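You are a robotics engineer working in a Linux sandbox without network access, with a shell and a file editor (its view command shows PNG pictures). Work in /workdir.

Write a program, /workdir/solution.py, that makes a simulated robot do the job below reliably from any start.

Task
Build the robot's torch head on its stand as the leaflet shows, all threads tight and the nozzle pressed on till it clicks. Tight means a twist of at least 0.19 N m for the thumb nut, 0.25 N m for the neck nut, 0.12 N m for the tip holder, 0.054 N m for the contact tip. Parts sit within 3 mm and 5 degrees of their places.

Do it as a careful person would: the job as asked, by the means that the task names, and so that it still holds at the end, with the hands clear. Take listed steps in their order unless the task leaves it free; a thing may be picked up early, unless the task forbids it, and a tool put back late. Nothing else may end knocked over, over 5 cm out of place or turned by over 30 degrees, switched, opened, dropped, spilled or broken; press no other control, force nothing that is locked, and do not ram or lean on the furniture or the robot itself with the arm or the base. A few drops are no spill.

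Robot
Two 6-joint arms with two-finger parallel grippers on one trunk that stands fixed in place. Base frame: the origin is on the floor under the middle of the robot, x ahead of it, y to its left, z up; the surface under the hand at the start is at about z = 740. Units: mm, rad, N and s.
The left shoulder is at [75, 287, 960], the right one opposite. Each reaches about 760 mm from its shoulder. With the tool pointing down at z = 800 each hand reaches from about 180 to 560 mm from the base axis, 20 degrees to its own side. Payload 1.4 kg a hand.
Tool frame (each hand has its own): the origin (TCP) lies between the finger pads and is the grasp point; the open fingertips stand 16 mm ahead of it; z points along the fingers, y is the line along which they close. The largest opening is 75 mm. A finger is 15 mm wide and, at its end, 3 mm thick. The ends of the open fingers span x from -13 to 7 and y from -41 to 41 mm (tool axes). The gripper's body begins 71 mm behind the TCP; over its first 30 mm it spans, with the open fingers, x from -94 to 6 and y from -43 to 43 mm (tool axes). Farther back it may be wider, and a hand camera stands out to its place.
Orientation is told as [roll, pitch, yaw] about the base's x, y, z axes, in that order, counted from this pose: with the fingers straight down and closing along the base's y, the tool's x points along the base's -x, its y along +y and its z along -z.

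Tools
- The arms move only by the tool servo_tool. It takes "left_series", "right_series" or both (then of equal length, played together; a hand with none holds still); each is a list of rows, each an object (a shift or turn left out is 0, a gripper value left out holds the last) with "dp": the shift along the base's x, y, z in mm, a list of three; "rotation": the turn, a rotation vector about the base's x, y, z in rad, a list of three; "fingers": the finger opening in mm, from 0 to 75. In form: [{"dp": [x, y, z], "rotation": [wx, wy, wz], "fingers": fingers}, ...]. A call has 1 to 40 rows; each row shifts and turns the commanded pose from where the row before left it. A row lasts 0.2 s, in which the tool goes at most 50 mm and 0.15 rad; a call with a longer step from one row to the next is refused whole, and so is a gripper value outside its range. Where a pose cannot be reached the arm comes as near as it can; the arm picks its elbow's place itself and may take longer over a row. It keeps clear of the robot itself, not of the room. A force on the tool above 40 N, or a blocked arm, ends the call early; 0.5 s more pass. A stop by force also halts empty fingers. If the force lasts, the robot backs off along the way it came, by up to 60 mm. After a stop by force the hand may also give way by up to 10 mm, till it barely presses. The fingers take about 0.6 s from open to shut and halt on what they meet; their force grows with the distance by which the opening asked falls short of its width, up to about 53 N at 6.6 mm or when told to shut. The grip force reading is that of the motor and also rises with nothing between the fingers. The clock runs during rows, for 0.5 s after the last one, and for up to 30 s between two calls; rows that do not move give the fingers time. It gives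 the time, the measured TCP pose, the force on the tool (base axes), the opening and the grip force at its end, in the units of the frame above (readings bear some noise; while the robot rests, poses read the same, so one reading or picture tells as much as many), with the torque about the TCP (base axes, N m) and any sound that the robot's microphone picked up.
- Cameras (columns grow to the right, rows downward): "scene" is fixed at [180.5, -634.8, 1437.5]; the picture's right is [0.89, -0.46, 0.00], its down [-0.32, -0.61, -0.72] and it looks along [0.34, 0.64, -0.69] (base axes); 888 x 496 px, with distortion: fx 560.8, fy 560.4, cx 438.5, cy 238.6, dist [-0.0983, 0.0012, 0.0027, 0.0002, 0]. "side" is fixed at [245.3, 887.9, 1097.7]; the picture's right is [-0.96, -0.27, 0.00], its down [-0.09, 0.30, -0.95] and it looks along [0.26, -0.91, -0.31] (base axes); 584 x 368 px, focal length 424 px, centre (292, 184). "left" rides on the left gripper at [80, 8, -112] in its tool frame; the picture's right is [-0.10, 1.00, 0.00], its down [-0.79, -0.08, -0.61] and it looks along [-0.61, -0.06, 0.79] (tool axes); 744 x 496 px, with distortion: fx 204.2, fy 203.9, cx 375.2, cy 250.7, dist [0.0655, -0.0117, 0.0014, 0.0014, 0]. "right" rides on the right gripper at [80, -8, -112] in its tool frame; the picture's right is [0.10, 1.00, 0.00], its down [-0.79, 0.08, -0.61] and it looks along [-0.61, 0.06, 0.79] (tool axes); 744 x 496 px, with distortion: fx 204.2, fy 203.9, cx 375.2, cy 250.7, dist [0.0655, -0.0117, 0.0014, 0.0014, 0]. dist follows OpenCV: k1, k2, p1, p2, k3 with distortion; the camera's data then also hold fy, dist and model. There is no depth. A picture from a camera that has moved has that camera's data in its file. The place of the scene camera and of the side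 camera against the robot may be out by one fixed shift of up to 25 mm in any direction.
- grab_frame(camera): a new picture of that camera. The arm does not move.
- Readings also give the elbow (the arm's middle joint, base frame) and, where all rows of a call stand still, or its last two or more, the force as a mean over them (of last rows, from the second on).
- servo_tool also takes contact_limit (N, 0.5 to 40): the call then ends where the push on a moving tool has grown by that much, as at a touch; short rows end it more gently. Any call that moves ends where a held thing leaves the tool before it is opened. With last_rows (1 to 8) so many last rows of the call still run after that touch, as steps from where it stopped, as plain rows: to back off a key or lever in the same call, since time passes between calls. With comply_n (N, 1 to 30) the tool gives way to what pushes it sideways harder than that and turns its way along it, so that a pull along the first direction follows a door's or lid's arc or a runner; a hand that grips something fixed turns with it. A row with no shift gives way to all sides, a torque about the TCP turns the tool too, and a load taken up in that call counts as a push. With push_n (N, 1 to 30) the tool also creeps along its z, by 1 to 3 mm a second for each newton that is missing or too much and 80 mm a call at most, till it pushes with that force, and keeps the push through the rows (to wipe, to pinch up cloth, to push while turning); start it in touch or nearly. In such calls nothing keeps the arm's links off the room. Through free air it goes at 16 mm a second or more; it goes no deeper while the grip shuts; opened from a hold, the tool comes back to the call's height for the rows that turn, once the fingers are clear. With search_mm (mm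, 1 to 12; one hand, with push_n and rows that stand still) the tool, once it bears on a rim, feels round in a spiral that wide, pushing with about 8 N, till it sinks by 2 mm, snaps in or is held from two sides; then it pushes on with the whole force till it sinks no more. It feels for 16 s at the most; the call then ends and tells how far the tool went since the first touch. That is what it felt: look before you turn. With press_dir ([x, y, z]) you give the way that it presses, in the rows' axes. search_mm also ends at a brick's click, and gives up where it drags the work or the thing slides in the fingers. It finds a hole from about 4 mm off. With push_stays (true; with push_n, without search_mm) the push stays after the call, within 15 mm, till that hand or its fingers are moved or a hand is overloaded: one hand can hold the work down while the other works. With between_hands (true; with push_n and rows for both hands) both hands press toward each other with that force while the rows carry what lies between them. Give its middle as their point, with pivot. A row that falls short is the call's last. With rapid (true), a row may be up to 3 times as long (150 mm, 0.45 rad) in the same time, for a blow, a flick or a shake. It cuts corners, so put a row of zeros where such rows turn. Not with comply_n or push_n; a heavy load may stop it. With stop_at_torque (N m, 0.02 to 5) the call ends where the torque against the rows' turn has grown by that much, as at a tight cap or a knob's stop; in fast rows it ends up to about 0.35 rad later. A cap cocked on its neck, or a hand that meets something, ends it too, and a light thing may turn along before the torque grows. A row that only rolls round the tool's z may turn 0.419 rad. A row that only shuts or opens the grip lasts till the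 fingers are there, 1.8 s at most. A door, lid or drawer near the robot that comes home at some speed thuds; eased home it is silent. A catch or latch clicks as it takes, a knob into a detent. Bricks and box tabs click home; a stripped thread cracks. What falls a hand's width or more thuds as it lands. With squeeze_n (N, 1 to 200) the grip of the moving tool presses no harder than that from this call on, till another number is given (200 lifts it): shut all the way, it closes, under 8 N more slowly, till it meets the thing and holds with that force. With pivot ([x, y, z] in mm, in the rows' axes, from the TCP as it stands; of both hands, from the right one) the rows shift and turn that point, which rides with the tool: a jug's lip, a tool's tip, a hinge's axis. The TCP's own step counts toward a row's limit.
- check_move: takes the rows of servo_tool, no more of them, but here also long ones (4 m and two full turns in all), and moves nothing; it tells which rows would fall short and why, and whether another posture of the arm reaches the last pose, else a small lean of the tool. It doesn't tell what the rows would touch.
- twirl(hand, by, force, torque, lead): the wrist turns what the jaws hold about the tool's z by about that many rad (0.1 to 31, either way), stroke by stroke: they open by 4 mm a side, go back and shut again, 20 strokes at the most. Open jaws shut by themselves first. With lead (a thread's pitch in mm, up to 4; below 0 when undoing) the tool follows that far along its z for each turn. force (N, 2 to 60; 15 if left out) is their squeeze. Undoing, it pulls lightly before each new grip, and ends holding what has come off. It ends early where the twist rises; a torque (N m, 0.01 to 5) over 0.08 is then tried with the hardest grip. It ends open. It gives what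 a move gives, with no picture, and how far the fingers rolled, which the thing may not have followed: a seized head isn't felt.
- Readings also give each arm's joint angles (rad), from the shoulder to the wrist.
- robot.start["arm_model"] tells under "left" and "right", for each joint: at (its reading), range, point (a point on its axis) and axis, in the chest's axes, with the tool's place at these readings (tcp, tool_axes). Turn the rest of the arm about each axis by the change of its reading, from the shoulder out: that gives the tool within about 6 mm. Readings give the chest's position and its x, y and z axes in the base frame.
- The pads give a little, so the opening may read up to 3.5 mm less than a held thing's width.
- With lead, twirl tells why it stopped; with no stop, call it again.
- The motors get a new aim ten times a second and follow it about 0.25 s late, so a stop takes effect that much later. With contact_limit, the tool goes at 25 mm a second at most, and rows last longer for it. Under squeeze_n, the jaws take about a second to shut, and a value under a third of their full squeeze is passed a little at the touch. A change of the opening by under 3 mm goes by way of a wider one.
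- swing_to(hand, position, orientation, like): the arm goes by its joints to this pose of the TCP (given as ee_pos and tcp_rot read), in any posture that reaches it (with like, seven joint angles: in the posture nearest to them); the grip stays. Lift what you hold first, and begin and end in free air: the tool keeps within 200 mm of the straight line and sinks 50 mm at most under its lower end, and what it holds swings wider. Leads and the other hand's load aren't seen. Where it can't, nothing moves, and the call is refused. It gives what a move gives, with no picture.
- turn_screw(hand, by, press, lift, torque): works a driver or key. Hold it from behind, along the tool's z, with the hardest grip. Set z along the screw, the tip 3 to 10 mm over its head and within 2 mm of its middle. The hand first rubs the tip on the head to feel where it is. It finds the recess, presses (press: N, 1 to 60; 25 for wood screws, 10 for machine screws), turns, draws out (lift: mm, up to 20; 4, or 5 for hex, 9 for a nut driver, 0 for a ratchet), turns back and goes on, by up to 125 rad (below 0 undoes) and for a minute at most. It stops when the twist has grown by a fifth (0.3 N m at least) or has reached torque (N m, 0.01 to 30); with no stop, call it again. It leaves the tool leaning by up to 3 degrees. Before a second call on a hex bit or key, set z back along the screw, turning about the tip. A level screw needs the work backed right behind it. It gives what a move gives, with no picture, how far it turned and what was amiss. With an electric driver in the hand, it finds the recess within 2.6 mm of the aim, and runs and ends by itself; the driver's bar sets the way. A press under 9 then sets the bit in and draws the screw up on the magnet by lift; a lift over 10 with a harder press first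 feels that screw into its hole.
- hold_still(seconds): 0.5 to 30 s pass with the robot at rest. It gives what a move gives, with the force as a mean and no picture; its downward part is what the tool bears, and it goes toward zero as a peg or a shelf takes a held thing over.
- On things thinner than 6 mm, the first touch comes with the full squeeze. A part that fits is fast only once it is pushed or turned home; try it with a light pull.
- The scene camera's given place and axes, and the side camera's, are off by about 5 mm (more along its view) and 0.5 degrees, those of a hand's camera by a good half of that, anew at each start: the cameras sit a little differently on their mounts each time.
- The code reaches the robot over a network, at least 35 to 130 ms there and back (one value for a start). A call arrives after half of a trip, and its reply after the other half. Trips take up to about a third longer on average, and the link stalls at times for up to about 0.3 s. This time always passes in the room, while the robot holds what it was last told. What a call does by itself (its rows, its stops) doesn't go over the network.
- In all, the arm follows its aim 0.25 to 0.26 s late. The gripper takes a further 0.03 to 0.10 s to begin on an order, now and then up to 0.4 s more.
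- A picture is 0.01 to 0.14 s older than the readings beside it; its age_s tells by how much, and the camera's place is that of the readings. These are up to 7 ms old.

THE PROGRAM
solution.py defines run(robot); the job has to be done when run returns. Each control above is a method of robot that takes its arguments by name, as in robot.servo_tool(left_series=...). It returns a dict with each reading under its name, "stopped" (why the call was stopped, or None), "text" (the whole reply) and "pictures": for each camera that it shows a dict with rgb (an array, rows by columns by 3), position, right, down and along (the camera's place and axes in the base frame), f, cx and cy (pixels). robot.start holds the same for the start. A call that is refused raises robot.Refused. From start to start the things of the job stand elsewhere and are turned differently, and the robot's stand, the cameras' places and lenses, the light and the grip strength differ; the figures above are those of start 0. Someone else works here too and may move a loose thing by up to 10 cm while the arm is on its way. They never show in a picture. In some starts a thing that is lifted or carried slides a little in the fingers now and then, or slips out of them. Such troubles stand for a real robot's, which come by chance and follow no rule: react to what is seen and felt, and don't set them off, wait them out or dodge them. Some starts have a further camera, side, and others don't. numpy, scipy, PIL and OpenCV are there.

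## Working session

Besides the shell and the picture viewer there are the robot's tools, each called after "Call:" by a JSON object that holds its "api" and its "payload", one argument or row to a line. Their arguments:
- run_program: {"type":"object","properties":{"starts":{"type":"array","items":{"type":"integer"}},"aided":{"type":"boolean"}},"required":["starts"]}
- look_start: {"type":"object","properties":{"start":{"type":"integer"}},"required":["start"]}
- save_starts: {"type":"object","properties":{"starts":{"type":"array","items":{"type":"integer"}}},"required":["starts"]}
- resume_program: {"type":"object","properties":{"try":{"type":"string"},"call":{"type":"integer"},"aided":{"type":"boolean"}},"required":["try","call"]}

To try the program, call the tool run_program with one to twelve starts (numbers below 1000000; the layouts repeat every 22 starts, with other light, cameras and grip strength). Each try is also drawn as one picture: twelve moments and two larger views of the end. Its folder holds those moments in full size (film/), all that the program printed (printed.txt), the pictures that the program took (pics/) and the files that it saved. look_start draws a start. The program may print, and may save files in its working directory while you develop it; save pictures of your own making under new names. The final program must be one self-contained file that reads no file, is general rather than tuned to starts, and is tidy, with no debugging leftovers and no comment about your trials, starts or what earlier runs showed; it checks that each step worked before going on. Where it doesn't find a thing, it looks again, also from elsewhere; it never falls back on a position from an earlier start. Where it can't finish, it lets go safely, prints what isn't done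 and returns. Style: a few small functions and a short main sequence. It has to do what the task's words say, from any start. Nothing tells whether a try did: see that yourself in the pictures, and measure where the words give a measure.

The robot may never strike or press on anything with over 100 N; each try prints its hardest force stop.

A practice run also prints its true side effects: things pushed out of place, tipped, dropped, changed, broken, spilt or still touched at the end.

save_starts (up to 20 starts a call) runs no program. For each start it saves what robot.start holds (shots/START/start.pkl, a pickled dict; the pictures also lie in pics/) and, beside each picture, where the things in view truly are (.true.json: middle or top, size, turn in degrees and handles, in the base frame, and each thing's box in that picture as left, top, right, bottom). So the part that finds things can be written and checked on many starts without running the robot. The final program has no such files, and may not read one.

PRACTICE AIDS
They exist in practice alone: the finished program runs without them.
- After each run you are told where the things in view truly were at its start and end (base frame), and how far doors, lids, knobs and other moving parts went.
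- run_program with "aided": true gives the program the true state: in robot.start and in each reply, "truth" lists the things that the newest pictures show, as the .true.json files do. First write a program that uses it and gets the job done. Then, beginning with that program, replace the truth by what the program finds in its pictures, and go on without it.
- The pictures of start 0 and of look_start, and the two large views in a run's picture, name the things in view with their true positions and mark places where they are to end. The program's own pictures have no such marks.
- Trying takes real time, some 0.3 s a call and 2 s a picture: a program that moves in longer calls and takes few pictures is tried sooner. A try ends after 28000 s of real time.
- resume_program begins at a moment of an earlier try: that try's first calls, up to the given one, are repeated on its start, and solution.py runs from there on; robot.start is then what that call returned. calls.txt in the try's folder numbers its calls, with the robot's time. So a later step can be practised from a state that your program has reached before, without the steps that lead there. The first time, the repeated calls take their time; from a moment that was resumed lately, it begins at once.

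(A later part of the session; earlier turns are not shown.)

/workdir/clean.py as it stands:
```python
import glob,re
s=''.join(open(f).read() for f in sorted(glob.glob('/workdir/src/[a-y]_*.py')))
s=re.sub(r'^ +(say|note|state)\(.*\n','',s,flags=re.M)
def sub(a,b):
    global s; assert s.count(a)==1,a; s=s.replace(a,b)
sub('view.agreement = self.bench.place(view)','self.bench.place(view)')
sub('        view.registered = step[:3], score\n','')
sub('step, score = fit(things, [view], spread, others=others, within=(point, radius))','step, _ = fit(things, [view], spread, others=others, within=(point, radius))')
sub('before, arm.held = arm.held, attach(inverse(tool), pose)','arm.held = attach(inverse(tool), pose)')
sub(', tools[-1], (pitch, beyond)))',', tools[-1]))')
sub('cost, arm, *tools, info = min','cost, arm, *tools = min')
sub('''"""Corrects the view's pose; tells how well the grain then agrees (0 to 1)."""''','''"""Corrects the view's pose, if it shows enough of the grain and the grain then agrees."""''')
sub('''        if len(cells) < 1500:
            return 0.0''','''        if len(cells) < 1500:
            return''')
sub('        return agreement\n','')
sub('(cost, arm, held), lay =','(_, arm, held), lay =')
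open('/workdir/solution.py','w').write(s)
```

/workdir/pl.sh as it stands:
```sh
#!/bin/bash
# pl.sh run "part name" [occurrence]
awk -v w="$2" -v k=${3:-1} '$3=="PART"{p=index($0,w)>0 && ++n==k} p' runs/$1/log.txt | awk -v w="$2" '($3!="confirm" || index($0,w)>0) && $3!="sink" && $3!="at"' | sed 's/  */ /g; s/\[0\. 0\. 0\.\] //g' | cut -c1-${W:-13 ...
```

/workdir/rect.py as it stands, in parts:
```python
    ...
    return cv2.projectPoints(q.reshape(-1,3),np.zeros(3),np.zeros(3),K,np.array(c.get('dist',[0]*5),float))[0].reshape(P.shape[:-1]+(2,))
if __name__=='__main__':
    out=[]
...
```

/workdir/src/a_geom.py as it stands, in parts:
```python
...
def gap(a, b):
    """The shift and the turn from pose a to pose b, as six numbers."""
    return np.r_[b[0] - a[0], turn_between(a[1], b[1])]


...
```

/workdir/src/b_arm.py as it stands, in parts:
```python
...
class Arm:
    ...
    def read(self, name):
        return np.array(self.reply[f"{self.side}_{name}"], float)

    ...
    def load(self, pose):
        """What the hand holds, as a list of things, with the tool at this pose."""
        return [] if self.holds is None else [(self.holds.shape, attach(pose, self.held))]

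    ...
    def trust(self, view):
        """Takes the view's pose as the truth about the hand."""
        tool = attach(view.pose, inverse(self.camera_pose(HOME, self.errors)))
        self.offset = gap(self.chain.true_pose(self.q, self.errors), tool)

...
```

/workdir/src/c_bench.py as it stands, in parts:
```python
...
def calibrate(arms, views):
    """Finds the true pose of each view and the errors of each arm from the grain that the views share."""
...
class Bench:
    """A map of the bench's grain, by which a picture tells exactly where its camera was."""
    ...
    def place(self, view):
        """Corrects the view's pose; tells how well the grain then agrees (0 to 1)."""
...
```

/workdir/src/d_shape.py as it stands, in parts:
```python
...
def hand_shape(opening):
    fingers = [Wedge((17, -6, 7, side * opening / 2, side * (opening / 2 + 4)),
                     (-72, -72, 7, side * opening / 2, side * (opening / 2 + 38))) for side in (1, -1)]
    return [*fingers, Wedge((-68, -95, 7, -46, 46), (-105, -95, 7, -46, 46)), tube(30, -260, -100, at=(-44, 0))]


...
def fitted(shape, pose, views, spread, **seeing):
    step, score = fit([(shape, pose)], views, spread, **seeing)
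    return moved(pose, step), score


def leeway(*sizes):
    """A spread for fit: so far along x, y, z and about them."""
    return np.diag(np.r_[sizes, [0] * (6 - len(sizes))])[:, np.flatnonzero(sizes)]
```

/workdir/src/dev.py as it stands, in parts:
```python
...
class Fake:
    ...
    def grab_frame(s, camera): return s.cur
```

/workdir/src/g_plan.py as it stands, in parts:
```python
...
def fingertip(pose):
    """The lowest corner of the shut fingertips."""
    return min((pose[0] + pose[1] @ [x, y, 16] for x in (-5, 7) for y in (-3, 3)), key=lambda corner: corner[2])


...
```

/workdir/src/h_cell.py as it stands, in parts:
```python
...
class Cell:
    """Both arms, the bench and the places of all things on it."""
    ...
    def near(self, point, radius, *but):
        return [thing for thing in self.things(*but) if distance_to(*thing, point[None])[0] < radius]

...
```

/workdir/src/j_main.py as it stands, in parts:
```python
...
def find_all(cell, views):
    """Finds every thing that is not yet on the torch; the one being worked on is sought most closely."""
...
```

```bash
cd /workdir && cat src/f_find.py src/g_plan.py | head -260; ./pl.sh 055_start115 "insulator sleeve"
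```

```text
# ---------------------------------------------------------------- finding things

# Mean and spread of log(red/green), log(blue/green) and log(green), with the bench at its usual colour.
COLOURS = {"bench": [(-0.18, -0.28, 4.55), (0.05, 0.06, 0.3)], "black": [(-0.03, -0.12, 3.2), (0.1, 0.12, 0.7)],
           "white": [(0.0, -0.14, 4.9), (0.07, 0.12, 0.4)], "red": [(1.05, -0.27, 3.8), (0.3, 0.17, 0.7)],
           "pink": [(0.3, -0.17, 4.6), (0.14, 0.1, 0.4)], "brass": [(0.2, -1.1, 4.2), (0.12, 0.35, 0.6)],
           "brown": [(0.48, -0.65, 4.1), (0.15, 0.25, 0.7)], "blue": [(-0.36, 0.2, 4.45), (0.12, 0.2, 0.35)]}
LEVELS = (4, 9, 16, 27, 45, 56, 68)
SITES = GRID[16:-60:2, 100:-100:2]


def unobstructed(view, pixels):
    """Whether these pixels lie in the picture and beside the hand that carries the camera."""
    x, y = pixels[..., 0] - view.centre[0], pixels[..., 1] - view.centre[1]
    return (np.abs(x) < 362) & (np.abs(y) < 240) & ((np.abs(x) > 185) | (y < -42))


def colour_shares(view):
    """How likely each pixel is to show each of the colours."""
    red, green, blue = cv2.split(np.log(blur(view.rgb, 0.6) + 4))
    hues = red - green, blue - green, green
    likely = [(1 + sum(((hue - m) / s) ** 2 for hue, m, s in zip(hues, means, spreads)) / 6) ** -4.5
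              / float(np.prod(spreads)) for means, spreads in COLOURS.values()]
    return cv2.merge(likely) / sum(likely)[..., None]


def uncovered(view, known):
    """A mask of the pixels that do not show one of the known things."""
    mask = np.ones(view.raw.shape[:2], np.uint8)
    for shape, pose in known:
        for solid in shape:
            pixels = view.project(shape_balls([solid], pose)[:, :3])
            if (ahead := pixels[:, 0] > -1e4).any():
                cv2.fillConvexPoly(mask, cv2.convexHull(np.int32(pixels[ahead].round())), 0)
    return cv2.erode(mask, disc(2))


def colour_volume(views, known):
    """For each level and site, the share of the views that show each colour there, known things left out."""
    volume = np.zeros((len(LEVELS), *SITES.shape[:2], len(COLOURS)), np.float32)
    volume[..., 0] = 0.1
    for view in views:
        shares = colour_shares(view) * uncovered(view, known)[..., None]
        for layer, level in zip(volume, LEVELS):
            pixels = view.project(SITES + np.float32([0, 0, level]))
            seen = unobstructed(view, pixels)
            nearness = 200 / norm(SITES[seen] - view.pose[0], axis=1, keepdims=True)
            layer[seen] += sample(shares, pixels[seen]) * nearness ** 2
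    volume /= volume.sum(-1, keepdims=True)
    return volume


def filtered(layer, kernel):
    return cv2.filter2D(layer, -1, kernel.astype(np.float32), borderType=cv2.BORDER_CONSTANT)


def likely_poses(part, rest, volume, free, count):
    """Poses for the part at this rest, best first: where its colours fill its shape and the bench lies round it."""
    own = volume @ np.float32([name in part.colours for name in COLOURS])
    size = part.size(rest)
    half = int(size / (2 * CELL)) + 6
    offsets = np.moveaxis(np.mgrid[-half:half + 1, -half:half + 1, :1][..., 0], 0, -1) * 2 * CELL
    yaws = np.arange(0, 2 * np.pi, min(7 / size, 0.4)) if lying(rest) else np.arange(0, part.period or 0.01, 0.1)
    scores = np.zeros((len(yaws), *free.shape), np.float32)
    for score, yaw in zip(scores, yaws):
        away = np.array([distance_to(part.shape, attach(standing(0, 0, -z, yaw), rest), offsets) for z in LEVELS])
        inside, round_it = away < 0, np.abs(away.min(0) - 8.5) < 4.5
        filled = sum(filtered(layer, kernel) for layer, kernel in zip(own, inside / inside.sum()) if kernel.any())
        score += free * filled * np.abs(filtered(volume[0, ..., 0], round_it / round_it.sum())) ** 1.5
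    best = scores.max(0)
    peaks = sorted(np.argwhere((best == ndimage.maximum_filter(best, 13)) & (best > 0.12)),
                   key=lambda at: -best[tuple(at)])
    return [attach(standing(*SITES[i, j], yaws[k]), rest) for i, j in peaks[:count]
            for k in np.flatnonzero(scores[:, i, j] >= best[i, j] * (0.8 if lying(rest) else 1))]


def nearest_views(views, point, count):
    return sorted((view for view in views if unobstructed(view, view.project(point[None] + 15 * UP))[0]),
                  key=lambda view: norm(view.pose[0] - point))[:count]


def largest(mask):
    patches = ndimage.label(mask)[0]
    return patches == np.bincount(patches[mask], minlength=1).argmax()


def bench_top(volume):
    """A mask of the sites that lie well within the bench's edges."""
    bare = largest(ndimage.binary_opening(volume[0, ..., 0] > 0.6, iterations=4))
    top = cv2.fillConvexPoly(np.zeros(bare.shape, np.uint8), cv2.convexHull(cv2.findNonZero(np.uint8(bare))), 1)
    return cv2.erode(top, disc(3)) > 0


def leaflet_pose(volume):
    """The middle of the front edge of the largest white sheet."""
    sheet = largest((volume[0, ..., list(COLOURS).index("white")] > 0.4) & (np.abs(SITES[..., 1]) < 480))
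    columns = np.flatnonzero(sheet.any(0))
    front = SITES[sheet.argmax(0)[columns], columns, :2]
    dx, dy, x, y = cv2.fitLine(front, cv2.DIST_L1, 0, 0.01, 0.01).ravel()
    middle = front[np.abs((front - [x, y]) @ [dy, -dx]) < 6][[0, -1]].mean(0)
    return standing(*middle, TABLE, -np.arctan(dx / dy))


def pose_leeway(part, pose, slack, lift=0.0):
    """A spread for a part that rests on something level."""
    swing = 0.9 / part.height if lying(pose) else 0.01 * bool(part.period)
    return leeway(slack, slack, lift, 0, 0, slack * swing)


def confirm(part, guesses, views, others, enough):
    """Of these poses, corrected, the first whose edges show well enough in the pictures, else the best; or None."""
    best, least = None, 0.48
    for guess in guesses:
        if near := nearest_views(views, guess[0], 5):
            height = guess[0][2] - TABLE
            spread = pose_leeway(part, guess, 1 if height > 60 else 2.5, 1.5 * (height > 25))
            pose, score = fitted(part.shape, guess, near, spread, others=others)
            if score > least and norm(part.at(part.height / 2, pose=pose) - part.at(part.height / 2, pose=guess)) < 8:
                best, least = pose, score
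        if least > enough:
            break
    say("confirm", part.name, best and best[0], best and heading(best), best and np.arccos(best[1][2, 2].clip(-1, 1)), least)
    return best


# ---------------------------------------------------------------- room to move

PLATFORM = [tube(1, 0, 115, core=(160, 460))], standing(0, 0, TABLE)


def finger_balls():
    """Points on a finger, from its pad outward: rows of x, y, z and radius."""
    balls = []
    for z in [16, 12, 8, 4, 0, -5, -10, -16, -22, -30, -38, -46, -54, -62, -70]:
        far = np.interp(z, [-56, -40, 16], [-94, -55, -5])
        balls += [(x, y, z, 0) for x in np.linspace(far, 6, int((6 - far) / (6 - z / 8)) + 2)
                  for y in (0, 3 + 0.35 * (16 - z))]
    return np.array(balls)


FINGER = finger_balls()
PALM = np.array([(x, y, -86, 17) for x in np.linspace(-80, -8, 4) for y in (-30, 0, 30)]
                + [(-44, 0, z, 33) for z in (-120, -150, -180)]
                + [(x, 0, -118, 9) for x in range(-10, 70, 12)]
                + [(x, y, z, 10) for x, z in ((83, -110), (92, -117), (85, -126), (76, -119)) for y in (-14, 0, 14)])


def placed(balls, pose):
    return np.c_[balls[:, :3] @ pose[1].T + pose[0], balls[:, 3]]


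def hand_balls(pose, opening):
    finger = FINGER + [0, opening / 2, 0, 0]
    return placed(np.vstack([finger, finger * [1, -1, 1, 1], PALM]), pose)


def coarse_balls(pose, opening):
    fingers = [(x, side * (opening / 2 + r / 3), z, r) for side in (1, -1)
               for x, z, r in ((0, 8, 11), (-6, -10, 17), (-14, -35, 25), (-45, -50, 27))]
    return placed(np.vstack([fingers, PALM + [0, 0, 0, 5]]), pose)


def link_balls(arm, q):
    places = arm.chain.forward(q)[1]
    along = places[:3] + np.array([0.25, 0.5, 0.75, 1])[:, None, None] * np.diff(places, axis=0)
    return np.c_[along.reshape(-1, 3), np.full(12, 48)]


def shape_balls(shape, pose):
    points = np.vstack([solid.rims[::4, :3] for solid in shape])
    return placed(np.c_[points, 0 * points[:, 0]], pose)


def room(balls, things, least=25.0):
    """The least gap between these balls and the things, if it is under the one given."""
    lowest = headroom(balls) + TABLE
    for shape, pose in things:
        size, top = map(max, zip(*(solid.extent for solid in shape)))
        if tilted(pose):
            size = top = np.hypot(size, top)
        if lowest - pose[0][2] - top > least:
            continue
        away = balls[:, :3] - pose[0]
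        near = balls[np.maximum(np.hypot(away[:, 0], away[:, 1]) - size, away[:, 2] - top) - balls[:, 3] < least]
        if len(near):
            least = min(least, (distance_to(shape, pose, near[:, :3]) - near[:, 3]).min())
    return least


def headroom(balls):
    return (balls[:, 2] - balls[:, 3]).min() - TABLE


def apart(a, b):
    """The least gap between two sets of balls."""
    return (cdist(a[:, :3], b[:, :3]) - a[:, None, 3] - b[None, :, 3]).min()


def grip_pose(point, yaw, pitch):
    """The tool's pose with the fingertips on both sides of the point, and their lowest corner level with it."""
    axes = tool_axes(yaw, pitch)
    return point + UP * (5 * np.cos(pitch) + max(8 * np.sin(pitch), -4 * np.sin(pitch))) - axes @ [-1, 0, 11], axes


def fingertip(pose):
    """The lowest corner of the shut fingertips."""
    return min((pose[0] + pose[1] @ [x, y, 16] for x in (-5, 7) for y in (-3, 3)), key=lambda corner: corner[2])


def turned(pose, angle, about):
    return displaced(pose, np.r_[0, 0, 0, UP * angle], about)


def tool_yaw(pose):
    return np.arctan2(-pose[1][0, 1], pose[1][1, 1])


def tool_pitch(pose):
    return np.arctan2(-pose[1][2, 0], -pose[1][2, 2])


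def arc(pose, about, angle, drop=0.0):
    """Poses along a turn about an upright line."""
    n = int(abs(angle) / 0.13) + 1
    return [lifted(turned(pose, angle * (i + 1) / n, about), -drop * (i + 1) / n) for i in range(n)]


def pace(a, b):
    """The number of rows in which an arm goes from these angles to those."""
    return int(np.abs((b - a) * [30, 25, 20, 1 / WRIST_PACE, 10, 9]).max()) + 1


def pose_between(arm, a, b, dice):
    """A random pose that may serve on the way from a to b."""
    share = dice.uniform(-0.2, 1.2)
    bearing = arm.bearing(a[0]) + share * (arm.bearing(b[0]) - arm.bearing(a[0])) + dice.normal(0, 0.15)
    xy = arm.chain.base[:2] + dice.uniform(300, 600) * np.array([np.cos(bearing), np.sin(bearing)])
    z = max(a[0][2], b[0][2]) + dice.uniform(-20, 130)
    return np.r_[xy, z], tool_axes(bearing + dice.normal(0, 0.4), dice.uniform(0.1, 0.95))
 746 1486 PART insulator sleeve
 746 1487 plan 2.85
 746 1487 take insulator sleeve right -0.08 0.85 0.85
 749 1492 #161 spot 0.61 [-1.93 -0.02 0. ] [(0.5,)]
 751 1494 #162 spot 0.61 [ 0.69 -0.01 0. ] [(0.47,)]
 753 1495 opening 22.1 60.3
 754 1496 #163 spot 0.55 [4.16 0.51 0. ] [(0.49,)]
 759 1515 watcher [541.18 198.05 870.45] worker 0.73
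 761 1518 #164 gauge 0.57 [ 1.79 -0.08 -4.36] [-0.3 -0.8 0.4] [(0.7, [-0.1, 0.1, 0.0], 0.63), (0.83, [-0.1, -0.1, 0.4], 0.49)]
 761 1518 gauged e [-0.4 -2.9 51.1] [ 0.6 -0.2 0.6] cmd [ 0.3 1.4 -0.1] F [-1.9 -1.2 1.7] 22.1
 770 1527 #166 gauge 0.59 [-1.15 -0.09 0.05] [-0. -0.8 0. ] [(0.69, [-0.2, 0.7, 1.0], 0.62), (0.0,)]
 770 1527 gauged e [ 0.8 -0.1 6.5] [ 0.3 -0.5 0.5] cmd [ 0.1 0.5 -1. ] F [-1. -0.5 1.8] 22.1
 773 1531 #168 gauge 0.59 [ 0.59 -0.01 0.51] [ 0. -0. -0.] [(0.68, [-0.5, 0.5, -0.0], 0.6), (0.0,)]
 773 1531 gauged e [ 0.5 -0.3 3.5] [ 0.3 -0.5 0.4] cmd [ 0.3 1. -1.6] F [1. 1.1 2.4] 22.1
 787 1550 #170 gauge 0.51 [ 0.42 0.07 -0.25] [ 0. 0.5 -0. ] [(0.7, [-0.4, 0.2, -1.1], 0.56), (0.0,)]
 787 1550 blocked e [1.3 0.7 1. ] [ 0.2 -1.1 0.8] cmd [-1.4 0.6 -1.3] F [-3.1 -3.8 1.5] 22.1
 792 1568 #172 spot 0.65 [ 0.27 -0.12 -0.72] [(0.74,)]
 792 1568 rests insulator sleeve [ 0.27 -0.12 0.26 0. 0. 2.41]
 792 1568 state 9 calls 792 cpu 100 MB 245
```

```bash
cd /workdir && ls runs/058_start203/pics | grep png | awk -F_ '$1>=815 && $1<=870' | tr '\n' ' '; echo; head -3 runs/058_start203/calls.txt; sed -n 806,836p runs/058_start203/calls.txt | tr '\n' ';'; ls runs/058_start203/pics | head -8 | tr '\n' ' '; ls runs/055_start115 runs/058_start203; cat runs/058_start203/pics/836_right.json
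```

```text
824_right.png 825_left.png 830_right.png 833_right.png 836_right.png 850_left.png 852_left.png 854_left.png 856_left.png 859_left.png 861_left.png 864_left.png 866_left.png 870_right.png 
1 1.2 s servo_tool
2 2.1 s servo_tool
3 3.3 s servo_tool
806 1931.2 s servo_tool;807 1935.6 s servo_tool;808 1935.8 s grab_frame;809 1941.1 s servo_tool;810 1941.2 s grab_frame;811 1946.8 s servo_tool;812 1947.0 s grab_frame;813 1951.8 s servo_tool;814 1952.0 s grab_frame;815 1958.9 s servo_tool;816 1959.0 s grab_frame;817 1965.2 s servo_tool;818 1965.3 s grab_frame;819 1971.3 s servo_tool;820 1971.4 s grab_frame;821 1977.5 s servo_tool;822 1977.7 s grab_frame;823 1982.3 s servo_tool;824 1982.5 s grab_frame;825 1987.3 s servo_tool;826 1987.5 s grab_frame;827 2009.3 s servo_tool;828 2010.3 s servo_tool;829 2011.5 s servo_tool;830 2012.7 s servo_tool;831 2014.0 s servo_tool;832 2022.7 s servo_tool;833 2023.5 s servo_tool;834 2029.6 s servo_tool;835 2029.8 s grab_frame;836 2034.6 s servo_tool;000_left.json 000_left.png 000_right.json 000_right.png 000_scene.json 000_scene.png 000_side.json 000_side.png runs/055_start115:
calls.txt
film.png
log.txt
printed.txt
solution.py
st_1.pkl
st_10.pkl
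st_11.pkl
st_12.pkl
st_13.pkl
st_2.pkl
st_3.pkl
st_4.pkl
st_5.pkl
st_6.pkl
st_7.pkl
st_8.pkl
st_9.pkl

runs/058_start203:
calls.txt
film
film.png
pics
printed.txt
solution.py
{"position": [502.3, -13.6, 786.3], "right": [-0.0513, 0.9977, -0.0458], "down": [0.0278, 0.0472, 0.9985], "along": [0.9983, 0.0498, -0.0302], "f": 204.2, "cx": 375.2, "cy": 250.7, "fy": 203.9, "dist": [0.0655, -0.0117, 0.0014, 0.0014, 0], "model": "radial", "age_s": 0.056}
```

```bash
cd /workdir && awk '$4=="grab_frame"{printf "%s ",$1}' runs/058_start203/calls.txt | tr ' ' '\n' | awk '$1>=715 && $1<=800' | tr '\n' ' '; echo; ls runs/058_start203/pics | grep png | sort -n | awk -F_ '{print $1}' | head -12 | tr '\n' ' '; echo;  awk '$4=="grab_frame"{printf "%s ",$1}' runs/058_start203/calls.txt | cut -c1-60; echo; python3 - <<'E'
import os
p=sorted(int(f.split('_')[0]) for f in os.listdir('/workdir/runs/058_start203/pics') if f.endswith('png') and not f.startswith('000'))
L=[l.split() for l in open('/workdir/runs/058_start203/calls.txt')]
g=[int(l[0]) for l in L if l[3]=='grab_frame']
print(len(p),len(g)); m=dict(zip(p,g)); print([(k,m[k]) for k in p if 815<k<856])
for l in L[m[830]-1:m[850]]: print(*l,end='; ')
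E
cat runs/058_start203/pics/833_right.json
```

```text
721 723 728 735 736 740 741 743 744 763 764 769 772 775 789 791 793 795 797 799 
000 000 000 000 011 013 016 019 022 025 028 030 
8 10 12 14 16 18 20 22 24 28 30 32 34 36 38 40 42 44 50 52 5

298 298
[(824, 763), (825, 764), (830, 769), (833, 772), (836, 775), (850, 789), (852, 791), (854, 793)]
769 1825.9 s grab_frame; 770 1827.4 s servo_tool; 771 1835.6 s servo_tool; 772 1835.8 s grab_frame; 773 1837.5 s servo_tool; 774 1839.0 s servo_tool; 775 1839.1 s grab_frame; 776 1840.3 s servo_tool; 777 1841.4 s servo_tool; 778 1842.6 s servo_tool; 779 1843.7 s servo_tool; 780 1845.2 s servo_tool; 781 1846.5 s servo_tool; 782 1847.6 s servo_tool; 783 1848.8 s servo_tool; 784 1849.8 s servo_tool; 785 1852.9 s servo_tool; 786 1861.6 s servo_tool; 787 1866.7 s servo_tool; 788 1872.7 s servo_tool; 789 1872.9 s grab_frame; {"position": [503.8, -15.2, 801.5], "right": [-0.0619, 0.997, -0.0464], "down": [0.0208, 0.0478, 0.9986], "along": [0.9978, 0.0609, -0.0236], "f": 204.2, "cx": 375.2, "cy": 250.7, "fy": 203.9, "dist": [0.0655, -0.0117, 0.0014, 0.0014, 0], "model": "radial", "age_s": 0.032}
```

```bash
cd /workdir && cat > solution.py <<'E'
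def show(robot, tag):
    r = robot.grab_frame(camera="right")
    t = [x for x in r.get("truth", []) if "sleeve" in str(x)]
    print(tag, r["right_ee_pos"], r["right_tcp_rot"], r["right_opening"], r["right_wrist_force"], str(t)[:300])
def run(robot):
    show(robot, "before")
    for f in (36, 30, 26, 22, 18, 0):
        r = robot.servo_tool(right_series=[{"dp": [0, 0, 0], "fingers": f}], squeeze_n=200)
        show(robot, f)
E
```

```text
(no output)
```

Call:
{"api": "resume_program", "payload": {
  "try": "058_start203",
  "call": 779,
  "aided": true
}}

```text
start 203: the program crashed; ended at 1844 s after 1 calls; force stops 0; side effects: none; picture: runs/059_start203/film.png
truly, at the start (base frame, mm): insulating plate middle [489.0, 389.0, 745.0], turned 51.0 degrees; torch body middle [697.0, 389.0, 766.0], turned 179.0 degrees; rubber boot middle [343.0, 491.0, 755.0], turned 106.0 degrees; torch neck middle [570.0, -55.0, 808.0], turned -90.0 degrees; wire liner middle [570.0, -115.0, 768.0], turned -90.0 degrees; insulator sleeve middle [650.0, -14.0, 747.0], turned 91.0 degrees; gas diffuser middle [519.0, 294.0, 746.0], turned 38.0 degrees; thumb nut middle [497.0, 552.0, 749.0], turned -171.0 degrees; thumb nut middle [613.0, 171.0, 749.0], turned -100.0 degrees; neck nut middle [425.0, 106.0, 749.0], turned -159.0 degrees; tip holder middle [562.0, 16.0, 758.0], turned 26.0 degrees; contact tip middle [570.0, -170.0, 791.0], turned -90.0 degrees; gas nozzle middle [378.0, 14.0, 777.0], turned -58.0 degrees
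truly, at the end (base frame, mm): insulating plate middle [490.0, 99.0, 773.0], turned -90.0 degrees; torch body middle [490.0, 99.0, 804.0], turned 90.0 degrees; rubber boot middle [491.0, 99.0, 801.0], turned 43.0 degrees; torch neck middle [490.0, 100.0, 856.0], turned -88.0 degrees; wire liner middle [490.0, 100.0, 886.0], turned -70.0 degrees; insulator sleeve middle [650.0, -14.0, 747.0], turned 91.0 degrees; gas diffuser middle [519.0, 294.0, 746.0], turned 38.0 degrees; thumb nut middle [490.0, 50.0, 795.0], turned 67.0 degrees; thumb nut middle [490.0, 150.0, 795.0], turned -136.0 degrees; neck nut middle [490.0, 99.0, 829.0], turned 151.0 degrees; tip holder middle [562.0, 16.0, 758.0], turned 26.0 degrees; contact tip middle [570.0, -170.0, 791.0], turned -90.0 degrees; gas nozzle middle [378.0, 14.0, 777.0], turned -58.0 degrees; leaflet middle [799.0, 32.0, 873.0], turned -87.0 degrees
Traceback (most recent call last):
  File "solution.py", line 6, in run
    show(robot, "before")
    ~~~~^^^^^^^^^^^^^^^^^
  File "solution.py", line 4, in show
    print(tag, r["right_ee_pos"], r["right_tcp_rot"], r["right_opening"], r["right_wrist_force"], str(t)[:300])
               ~^^^^^^^^^^^^^^^^
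KeyError: 'right_ee_pos'
```

```bash
cd /workdir && cat > solution.py <<'E'
def show(robot, tag, r):
    p = robot.grab_frame(camera="right")
    t = [x for x in p.get("truth", []) if "sleeve" in str(x)]
    print(tag, r["right_ee_pos"], r["right_tcp_rot"], r["right_opening"], r["right_wrist_force"], str(t)[:130])
def run(robot):
    show(robot, "before", robot.start)
    robot.grab_frame(camera="scene")
    r = robot.servo_tool(right_series=[{"dp": [0, 0, 0], "fingers": 0}], squeeze_n=200)
    print(r["text"][:900])
    show(robot, 0, r)
    robot.grab_frame(camera="scene")
E
```

```text
(no output)
```

Call:
{"api": "resume_program", "payload": {
  "try": "058_start203",
  "call": 779,
  "aided": true
}}

```text
start 203: the program ran to its end; ended at 1846 s after 5 calls; force stops 0; side effects: none; picture: runs/060_start203/film.png
truly, at the start (base frame, mm): insulating plate middle [489.0, 389.0, 745.0], turned 51.0 degrees; torch body middle [697.0, 389.0, 766.0], turned 179.0 degrees; rubber boot middle [343.0, 491.0, 755.0], turned 106.0 degrees; torch neck middle [570.0, -55.0, 808.0], turned -90.0 degrees; wire liner middle [570.0, -115.0, 768.0], turned -90.0 degrees; insulator sleeve middle [650.0, -14.0, 747.0], turned 91.0 degrees; gas diffuser middle [519.0, 294.0, 746.0], turned 38.0 degrees; thumb nut middle [497.0, 552.0, 749.0], turned -171.0 degrees; thumb nut middle [613.0, 171.0, 749.0], turned -100.0 degrees; neck nut middle [425.0, 106.0, 749.0], turned -159.0 degrees; tip holder middle [562.0, 16.0, 758.0], turned 26.0 degrees; contact tip middle [570.0, -170.0, 791.0], turned -90.0 degrees; gas nozzle middle [378.0, 14.0, 777.0], turned -58.0 degrees
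truly, at the end (base frame, mm): insulating plate middle [490.0, 99.0, 773.0], turned -90.0 degrees; torch body middle [490.0, 99.0, 804.0], turned 90.0 degrees; torch neck middle [490.0, 100.0, 856.0], turned -88.0 degrees; wire liner middle [490.0, 100.0, 886.0], turned -70.0 degrees; insulator sleeve middle [694.0, -15.0, 747.0], turned 55.0 degrees; gas diffuser middle [519.0, 294.0, 746.0], turned 38.0 degrees; thumb nut middle [490.0, 50.0, 795.0], turned 67.0 degrees; tip holder middle [562.0, 16.0, 758.0], turned 26.0 degrees; contact tip middle [570.0, -170.0, 791.0], turned -90.0 degrees; gas nozzle middle [378.0, 14.0, 777.0], turned -58.0 degrees; leaflet middle [799.0, 32.0, 873.0], turned -87.0 degrees
before [638.9, -8.4, 765.5] [0.035, -0.874, -0.042] 43.9 [3.9, 3.9, 1.7] [{'name': 'insulator sleeve', 'centre': [650.0, -14.0, 747.0], 'size': [29.0, 29.0, 14.0], 'yaw': 91.0, 'tilt': 0, 'foot_top_z': [
clock: 1845.5
left_ee_pos: [212.9, 527.8, 990.7]
left_tcp_rot: [0.052, -0.044, 0.932]
left_wrist_force: [-0.2, 0.7, -0.1]
left_mean force: [-0.04, -0.41, -0.35]
left_ft_torque: [0.01, -0.03, -0.03]
left_opening: 8.9
left_grasp_force: 0.0
left_joint angles: [-0.946, 0.134, 0.0, 1.634, 1.33, 1.623, -0.012]
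left_elbow: [93.2, 343.2, 1222.6]
right_ee_pos: [641.5, -6.5, 769.3]
right_tcp_rot: [0.045, -0.885, -0.05]
right_wrist_force: [-7.1, -4.5, 2.4]
right_mean force: [-4.47, -2.93, 1.73]
right_ft_torque: [0.06, -0.01, 0.03]
right_opening: 0.0
right_grasp_force: 46.2
right_joint angles: [0.545, 1.25, 0.0, 0.899, 0.183, 1.977, 0.396]
right_elbow: [292.3, -158.7, 1042.1]
right joints allow a turn about the tool's z of: [1.571, -2.443]
chest position: [-0.2, -0.0, 959.9]
chest axes: [[1.0, 0.0, 0.0], [0.0, 1.0, 0.0], [0.0, 0.0, 1.0]]
0 [641.5, -6.5, 769.3] [0.045, -0.885, -0.05] 0.0 [-7.1, -4.5, 2.4] [{'name': 'insulator sleeve', 'centre': [694.0, -15.0, 747.0], 'size': [29.0, 29.0, 14.0], 'yaw': 55.0, 'tilt': 0, 'foot_top_z': [
```

```bash
cd /workdir && ls runs/060_start203/pics | tr '\n' ' '; python3 - <<'E'
import cv2,glob,numpy as np
fs=sorted(glob.glob('/workdir/runs/060_start203/pics/*right.png'))
fs=['/workdir/runs/058_start203/pics/836_right.png']+fs[-2:]
ims=[]
for f in fs:
    im=cv2.imread(f); c=im[215:355,305:445]
    ims.append(cv2.resize((255*(c/255.)**0.7).astype(np.uint8),None,fx=4.5,fy=4.5,interpolation=cv2.INTER_CUBIC))
cv2.imwrite('/workdir/v/a.png',np.hstack(ims))
E
```

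```text
843_right.json 843_right.png 844_scene.json 844_scene.png 846_right.json 846_right.png 847_scene.json 847_scene.png 
```

View /workdir/v/a.png

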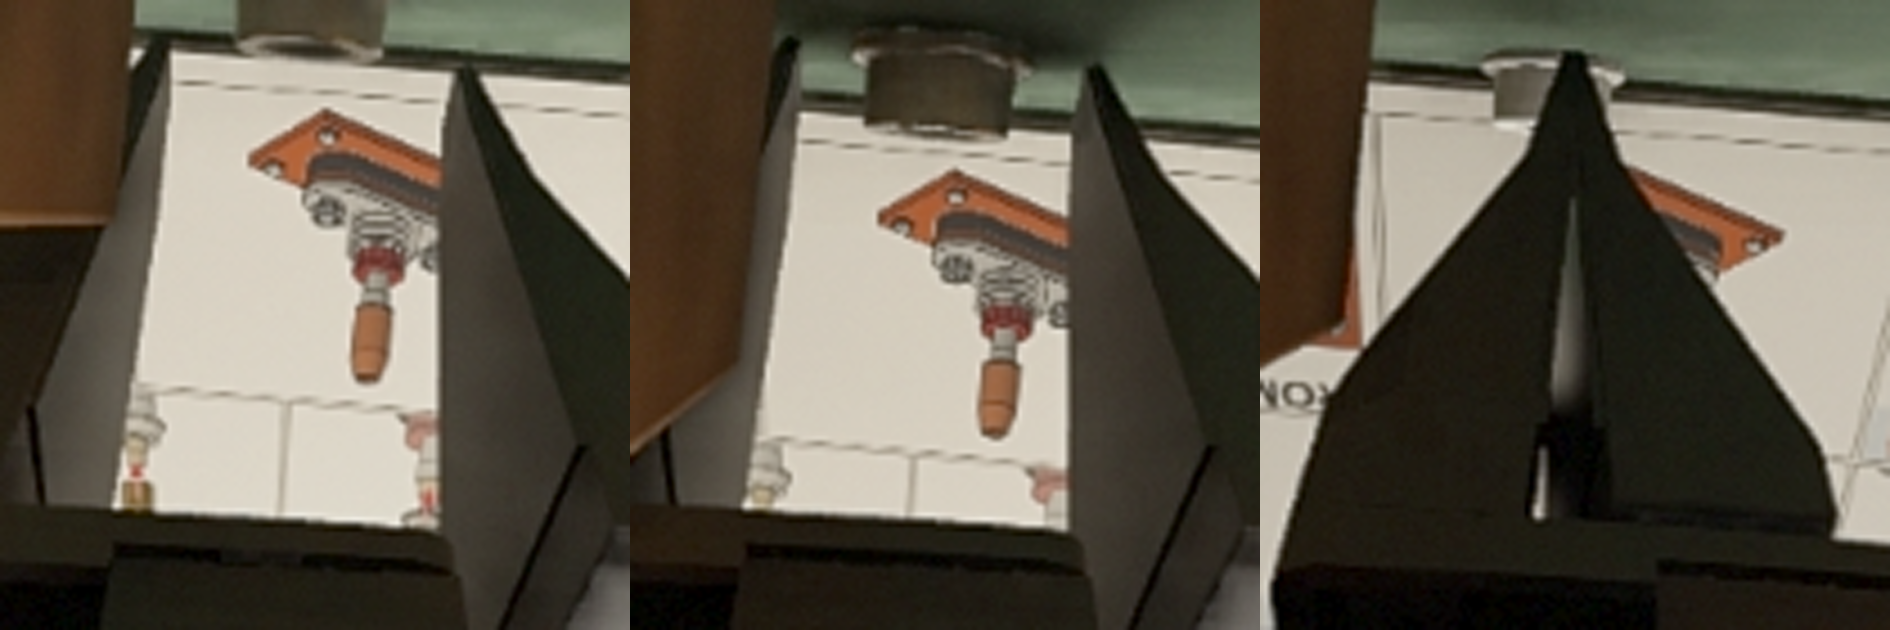

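```bash
cd /workdir && cat off.py; sed -n '/^class View/,/^def /p' src/a_geom.py | head -60; ls shots/5; cat t30.py
```

```text
import glob
for f in sorted(glob.glob('/workdir/src/[a-y]_*.py'))+['/workdir/src/dev.py']: exec(compile(open(f).read(),f,'exec'))
class Fake:
    def __init__(s,log): s.start=log[0][2]
    def grab_frame(s,camera): return s.cur
def views_of(run,arms=None):
    log=pickle.load(open(f'/workdir/runs/{run}/log.pkl','rb')); fk=Fake(log)
    if arms is None: arms=[Arm(fk,s) for s in('left','right')]
    for a in arms: a.robot=fk
    V=[]
    for n,k,r in log[1:]:
        if n=='grab_frame':
            if k['camera'] in('left','right'): fk.cur=r; V.append(arms[k['camera']=='right'].look())
        elif 'left_ee_pos' in r:
            for a in arms: a.note(r)
    return arms,V
def tile(ims,f='/workdir/v/a.png',w=1900):
    ims=[np.clip(i if i.ndim==3 else np.dstack([i]*3),0,255).astype(np.uint8) for i in ims]
    rows=[[]]
    for i in ims:
        if rows[-1] and sum(j.shape[1] for j in rows[-1])+i.shape[1]>w: rows.append([])
        rows[-1].append(i)
    R=[np.hstack([np.pad(i,((0,max(j.shape[0] for j in r)-i.shape[0]),(0,0),(0,0))) for i in r]) for r in rows]
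    cv2.imwrite(f,np.vstack([np.pad(r,((0,0),(0,max(j.shape[1] for j in R)-r.shape[1]),(0,0))) for r in R])[...,::-1])
def grid(v,o,e1,e2,r1,r2,S=8,gam=0.6,step=5):
    u,w=np.meshgrid(np.arange(r1[0],r1[1],1/S),np.arange(r2[1],r2[0],-1/S))
    m=v.project(np.array(o,float)+u[...,None]*np.array(e1)+w[...,None]*np.array(e2)).astype(np.float32)
    im=cv2.remap((255*(v.rgb/255).clip(0,1)**gam).astype(np.uint8),m[...,0],m[...,1],cv2.INTER_LANCZOS4)
    for a in range(int(np.ceil(r1[0]/step))*step,int(r1[1]),step):
        for b in range(int(np.ceil(r2[0]/step))*step,int(r2[1]),step):
            big=a%(2*step)==0 and b%(2*step)==0
            cv2.circle(im,(int((a-r1[0])*S),int((r2[1]-b)*S)),1,(0,255,255) if big else (255,0,255),-1)
            if a==int(np.ceil(r1[0]/step))*step and b%(2*step)==0: cv2.putText(im,str(b),(0,int((r2[1]-b)*S)),0,0.4,(255,255,255),1)
            if b==int(np.ceil(r2[0]/step))*step and a%(2*step)==0: cv2.putText(im,str(a),(int((a-r1[0])*S)-8,im.shape[0]-3),0,0.35,(255,255,255),1)
    return im
def side(v,xy,r1,r2,**k):
    d=np.r_[xy,0]-v.pose[0]; e=np.array([d[1],-d[0],0])/np.hypot(d[0],d[1]); return grid(v,np.r_[xy,0],e,UP,r1,r2,**k)
def top(v,o,r,**k): return grid(v,o,[0,-1.,0],[1.,0,0],(-r[0],r[0]),(-r[1],r[1]),**k)
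import json
def truth(s):
    T={}
    for c in('scene','left','right','side'):
        f=f'/workdir/shots/{s%22}/pics/000_{c}.true.json'
        if os.path.exists(f):
            for t in json.load(open(f))['things']: T[(t['name'],tuple(t['centre']))]=t
    return list(T.values())
def overlay(v,things,size=420,pad=6,gam=0.6,others=(),draw=True,within=None):
    px=v.project(visible_edges(things,v,others,within)[0])
    if len(px)==0: return np.zeros((size,size,3))
    c=(px.max(0)+px.min(0))/2; r=(px.max(0)-px.min(0)).max()/2+pad; S=size/(2*r)
    M=np.array([[S,0,-S*(c[0]-r)],[0,S,-S*(c[1]-r)]])
    im=cv2.warpAffine((255*(v.rgb/255).clip(0,1)**gam).astype(np.uint8),M,(size,size),flags=cv2.INTER_CUBIC)
    if draw:
        for p in px@M[:,:2].T+M[:,2]: cv2.circle(im,(int(p[0]*16),int(p[1]*16)),14,(0,255,255),-1,cv2.LINE_AA,4)
    return im[::-1,::-1]
def good_views(V,p,n=3):
    o=[]
    for v in V:
        u=v.project(p[None]+[0,0,15.])[0]
        if 30<u[0]<714 and 20<u[1]<(205 if 190<u[0]<555 else 470): o.append((norm(v.pose[0]-p),v))
    return [v for d,v in sorted(o,key=lambda t:t[0])[:n]]
View.hands=[]; View.slopes=None

SHAPES={p.name:p.shape for p in kit()}
def unpack(v):
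    v.raw=cv2.imdecode(v.jpg,1); v.gain=np.ones(3,np.float32); balance(v); return v
class View:
    """A picture with the pose of its camera."""

    def __init__(self, picture):
        self.raw, self.gain = np.asarray(picture["rgb"], np.uint8), np.ones(3, np.float32)
        axes = np.array([picture["right"], picture["down"], picture["along"]], float).T
        self.pose = np.array(picture["position"], float), Rotation.from_matrix(axes).as_matrix()
        self.focal = float(picture["f"]), float(picture.get("fy", picture["f"]))
        self.centre = float(picture["cx"]), float(picture["cy"])
        self.dist = [float(term) for term in picture.get("dist", [0] * 5)]
        self.hands = []

    @property
    def rgb(self):
        return self.raw * self.gain

    def project(self, points):
        x, y, depth = local(self.pose, points)
        x, y = (side / np.maximum(depth, 1) for side in (x, y))
        r2 = x * x + y * y
        k1, k2, p1, p2, _ = self.dist
        gain = 1 + r2 * (k1 + r2 * k2) + 2 * (p1 * y + p2 * x)
        column = np.where((r2 < 4.2) & (depth > 1), (x * gain + p2 * r2) * self.focal[0] + self.centre[0], -1e4)
        return np.stack([column, (y * gain + p1 * r2) * self.focal[1] + self.centre[1]], -1)

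    def sight(self, points):
        """Directions to points in the camera's axes, at unit depth."""
        q = (points - self.pose[0]) @ self.pose[1]
        return q / q[..., 2:]


def sample(image, pixels, outside=0):
pics
start.pkl
import glob,re,numpy as np,collections,sys
D=collections.defaultdict(list)
for f in sorted(glob.glob(f'runs/{sys.argv[1]}_start*/log.txt')):
    part=None
    for l in open(f):
        w=l.split(None,2)[2].strip() if len(l.split())>2 else ''
        if w.startswith('PART'): part=w[5:]
        if w.startswith('at grasp'): g=[float(x) for x in re.findall(r'-?\d+\.?\d*',w)]
        if w.startswith('opening'): D[part].append(g+[float(x) for x in w.split()[1:]])
np.set_printoptions(precision=1,suppress=True,linewidth=200)
for p,v in D.items():
    v=np.array(v); print(p,'xy',np.hypot(v[:,0],v[:,1]),'\n   z',v[:,2],'\n   open',v[:,3],'F',v[:,4].round())
```

Call:
{"api": "save_starts", "payload": {
  "starts": [203]
}}

```text
shots/203: start.pkl, pics/000_scene.true.json, pics/000_right.true.json, pics/000_left.true.json, pics/000_side.true.json
```

```bash
cd /workdir && python3 t30.py 055 | cut -c1-170; cat > t80.py <<'E'
exec(open('off.py').read())
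import sys
def say(*a): pass
def note(*a): pass
class FK:
    def __init__(s,st): s.start=st
    def grab_frame(s,camera): return {'pictures':{camera:s.cur}}
def pic(f):
    d=json.load(open(f[:-4]+'.json')); d['rgb']=cv2.imread(f)[...,::-1]; return d
def setup(run,start):
    fk=FK(pickle.load(open(f'shots/{start}/start.pkl','rb'))); C=Cell(fk)
    fs=sorted((f for f in glob.glob(f'runs/{run}/pics/*.png') if '/000_' not in f),key=lambda f:int(f.split('/')[-1].split('_')[0]))
    def look(f):
        fk.cur=pic(f); return C.arms['right' in f].look()
    return C,fs,look
if __name__=='__main__':
    C,fs,look=setup('058_start203',203)
    print([f.split('/')[-1] for f in fs[:22]])
    V=calibrate(C.arms,[look(f) for f in fs[:18]]); C.bench=Bench(V); find_all(C,V)
    P=[p for p in C.parts if 'sleeve' in p.name][0]; print(P.pose[0]); A=C.arms[1]; print(A.errors[6:9],A.errors[21])
    for p in C.parts[:C.parts.index(P)]: p.pose=None
    for f in ['runs/058_start203/pics/833_right.png','runs/058_start203/pics/836_right.png','runs/060_start203/pics/843_right.png']:
        A.offset=np.zeros(6); v=look(f); A.q=v.q; k=v.pose; ag=C.bench.place(v); A.trust(v); v.hands=[(hand_shape(44),A.pose)]
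        print(f[-13:],'q',np.degrees(v.q),'agree',ag,'kin->bench',gap(k,v.pose)[:3],np.degrees(gap(k,v.pose)[3:]),'off',A.offset[:3],'tip',fingertip(A.pose))
        for sp in (leeway(4,4),leeway(4,4,4)):
            pose,sc=fitted(*P.thing,[v],sp,others=C.near(P.pose[0],150,P)); print('   ',pose[0],sc,'tip-part',fingertip(A.pose)-pose[0])
E
python3 t80.py
```

```text
insulating plate xy [1.7 0.3 0.6 0.5 0.5 0.7 0.8 1.1 0.4 1.1 1.6 0.6] 
   z [-0.4 -1.  -0.9 -0.6 -0.2  0.7  0.   0.5  0.7  0.   0.2  0.1] 
   open [45.7 46.2 46.  45.7 46.3 45.9 46.  46.  46.1 46.1 45.7 45.9] F [53. 55. 56. 59. 50. 60. 59. 51. 53. 53. 58. 55.]
torch body xy [0.3 0.9 0.8 0.7 0.2 0.1 0.9 3.3 0.7 1.  0.4 0.1] 
   z [-0.4 -0.1 -0.5  0.6 -0.9 -1.1 -0.6 -1.2 -1.4 -0.8 -0.6  0.3] 
   open [39.6 39.6 38.9 39.4 39.2 39.6 39.5 39.  38.8 39.2 39.3 39.4] F [52. 55. 56. 59. 49. 60. 59. 51. 53. 53. 58. 54.]
thumb nut xy [0.8 0.8 0.5 0.4 0.7 1.  0.5 0.5 0.9 0.5 0.6 1.8 0.1 0.9 1.  0.5 0.4 1.5 2.8 0.4 0.7 0.1 0.6 0.2] 
   z [-1.2  0.1 -0.8 -1.   0.5 -0.7 -1.  -1.1 -0.8 -0.8 -1.1  0.7  0.2 -0.1 -0.8  0.2  0.5 -1.  -4.2 -1.2 -0.5 -0.4  0.4  0.6] 
   open [22.3 22.7 22.8 22.4 22.4 23.  22.8 22.5 22.5 22.6 22.2 22.4 22.6 23.1 22.6 22.6 22.6 22.9 22.5 22.3 22.9 22.8 22.3 22.6] F [53. 53. 55. 55. 56. 56. 59. 59. 50. 5
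rubber boot xy [4.1 0.9 0.8 0.4 0.5 0.2 0.9 0.7 0.5 1.6 1.  0.6] 
   z [-0.  -0.8  0.5 -0.5 -1.8  0.1  0.3  0.4  0.6  0.3  0.4  0.6] 
   open [49.9 50.1 49.7 48.6 49.9 48.6 48.3 49.3 48.7 49.8 50.  48.5] F [52. 55. 56. 59. 50. 60. 59. 51. 52. 53. 57. 54.]
torch neck xy [1.4 0.9 0.7 0.6 0.  0.5 2.2 0.4 0.2 0.6 0.4 3.2] 
   z [-1.4 -0.3  0.1  0.3  0.2 -1.3 -0.2 -0.8 -0.1 -1.2  0.1 -1.9] 
   open [17.5 17.4 17.2 17.1 17.2 17.1 17.  17.6 17.6 17.6 17.7 17.6] F [53. 55. 56. 59. 51. 60. 59. 51. 54. 53. 58. 54.]
neck nut xy [0.4 0.4 2.1 0.5 0.7 0.5 0.4 1.3 1.8 0.7 0.6 0.6] 
   z [-0.6 -1.1 -0.3 -0.2 -0.1  0.4  0.2 -0.2 -1.1 -0.3  0.6 -0.2] 
   open [36.2 37.1 36.2 36.5 36.4 36.3 36.2 36.1 35.8 36.8 36.8 37.1] F [53. 55. 56. 59. 50. 59. 59. 51. 53. 53. 58. 54.]
wire liner xy [2.3 0.2 2.1 0.3 0.3 0.9 0.4 0.1 0.6 0.4 1.2 0.3] 
   z [-1.7  0.1 -0.5  0.6 -0.6 -1.1 -0.3 -0.  -1.4 -0.3 -1.  -0.6] 
   open [7.5 7.4 7.6 7.2 7.6 7.3 7.5 7.4 7.6 7.1 7.8 7.5] F [53. 55. 56. 59. 50. 60. 59. 51. 53. 54. 58. 54.]
insulator sleeve xy [2.2 1.3 0.9 0.3 0.4 1.9 0.7 0.8 0.2 0.6 2.7 1.1] 
   z [ 0.3 -0.7 -0.2  0.  -0.2  0.1  0.1  0.2  0.2 -0.6 -2.2  0.2] 
   open [21.5 22.3 21.9 22.  21.5 22.1 22.  21.9 22.2 22.2 21.9 22. ] F [53. 55. 56. 59. 50. 60. 59. 51. 53. 52. 58. 54.]
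tip holder xy [0.3 1.3 0.4 0.3 2.9 1.2 0.9 1.  0.4 1.4 0.5 0.4] 
   z [-0.2 -0.4 -1.2  0.2 -3.6  0.5 -0.1 -0.1  0.2  0.1 -0.  -0.3] 
   open [16.2 15.8 16.2 15.9 15.9 16.  15.9 15.6 15.8 15.9 16.3 16.1] F [53. 55. 56. 59. 49. 60. 59. 51. 53. 54. 58. 54.]
gas diffuser xy [2.3 2.6 2.4 0.6 1.4 0.8 0.5 1.4 2.2 0.3 2.  0. ] 
   z [-0.9 -1.  -0.8 -0.6 -0.7  0.3 -0.3  0.5 -0.4 -1.1 -1.3  0.5] 
   open [18.5 18.5 18.8 18.7 18.7 18.8 18.6 18.6 18.2 18.  18.6 18.8] F [53. 55. 56. 59. 50. 60. 59. 51. 53. 53. 58. 54.]
contact tip xy [1.2 1.9 0.7 0.2 0.3 0.6 0.8 0.4 1.  2.1 0.5 1.7] 
   z [-0.6 -1.  -0.5 -1.3  0.1  0.4 -0.7 -0.7  0.6 -1.3 -0.7 -1. ] 
   open [8.7 8.5 8.6 8.5 8.7 8.7 8.7 8.8 8.2 8.9 8.6 8.5] F [52. 55. 56. 59. 50. 60. 59. 50. 53. 53. 58. 54.]
gas nozzle xy [1.8 0.2 0.5 0.3 0.5 0.3 0.4 1.6 0.9 0.9 1.2 1.2] 
   z [-0.8 -0.9  0.1  0.3  0.7  0.3 -0.3  0.3 -0.4  0.   0.7  0.4] 
   open [28.2 27.6 28.3 28.2 28.3 27.8 28.2 28.2 27.7 28.1 28.3 27.9] F [53. 56. 56. 59. 50. 60. 59. 51. 53. 53. 58. 54.]
['011_left.png', '013_left.png', '016_left.png', '019_left.png', '022_left.png', '025_left.png', '028_left.png', '030_left.png', '033_left.png', '039_right.png', '041_right.png', '044_right.png', '047_right.png', '050_right.png', '053_right.png', '056_right.png', '058_right.png', '061_right.png', '069_left.png', '071_left.png', '077_left.png', '086_left.png']
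[646.34 -33.51 740.  ]
[-3.16  4.17 -1.83] 0.028668497207582893
833_right.png q [ 39.61  54.52  92.55   3.08 -21.35  21.88] agree 0.54833007 kin->bench [ 0.96  0.25 -0.79] [ 0.18 -0.29 -0.23] off [ 1.28  0.8  -1.26] tip [454.08 -99.21 666.63]
    [643.91 -33.75 740.  ] 0.6300499087474385 tip-part [-189.82  -65.46  -73.37]
    [644.76 -33.75 739.68] 0.6300557871333888 tip-part [-190.68  -65.46  -73.04]
836_right.png q [ 40.07  57.26  91.3    2.3  -21.67  20.72] agree 0.45791453 kin->bench [ 1.1  -0.22 -0.18] [-0.02 -0.09 -0.03] off [ 1.24 -0.23 -0.25] tip [451.12 -98.36 653.  ]
    [645.47 -33.88 740.  ] 0.6200661172672194 tip-part [-194.35  -64.48  -87.  ]
    [644.69 -33.88 740.23] 0.6206866828762755 tip-part [-193.57  -64.48  -87.23]
843_right.png q [ 40.13  59.18  90.49   1.78 -21.86  20.55] agree 0.42101657 kin->bench [ 0.12 -0.21 -0.67] [ 0.04 -0.01 -0.04] off [ 0.11 -0.09 -0.73] tip [448.35 -99.61 642.1 ]
    [645.71 -34.53 740.  ] 0.6494129414461097 tip-part [-197.36  -65.08  -97.9 ]
    [646.84 -34.58 739.79] 0.6498622972138074 tip-part [-198.49  -65.04  -97.7 ]
```

```bash
cd /workdir && sed -i "s|    return C,fs,look|    for s in('left','right'): look(f'runs/{run}/pics/000_{s}.png')\n    return C,fs,look|" t80.py && python3 t80.py | tail -11
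```

```text
[650.99 -36.39 740.  ]
[-0.94  2.03  3.27] 0.004069770114894672
833_right.png q [ 31.04  67.98  39.42  25.65 -22.63 -21.97] agree 0.513423 kin->bench [-1.23  0.69 -0.3 ] [ 0.31 -0.35 -0.28] off [-1.18  0.09  0.5 ] tip [647.51 -38.55 769.54]
    [648.61 -36.15 740.  ] 0.6296100227200255 tip-part [-1.1  -2.4  29.54]
    [648.92 -36.16 739.89] 0.6296710578762755 tip-part [-1.41 -2.4  29.66]
836_right.png q [ 31.18  69.78  39.34  24.54 -23.05 -22.71] agree 0.42799455 kin->bench [-0.47 -0.01  0.24] [ 0.08 -0.13 -0.08] off [-0.45 -0.17  0.54] tip [646.98 -32.98 753.57]
    [649.72 -36.42 740.  ] 0.6202981754225128 tip-part [-2.75  3.44 13.57]
    [649.26 -36.42 740.14] 0.6204943598533164 tip-part [-2.29  3.44 13.43]
843_right.png q [ 31.2   71.34  38.83  24.01 -23.31 -22.72] agree 0.45605975 kin->bench [-0.82  0.25 -0.22] [ 0.08 -0.04 -0.05] off [-0.82  0.15 -0.15] tip [645.8  -33.89 740.67]
    [649.57 -36.64 740.  ] 0.6468594298070791 tip-part [-3.77  2.75  0.67]
    [651.9  -36.74 739.56] 0.6497339365433673 tip-part [-6.1   2.84  1.11]
```

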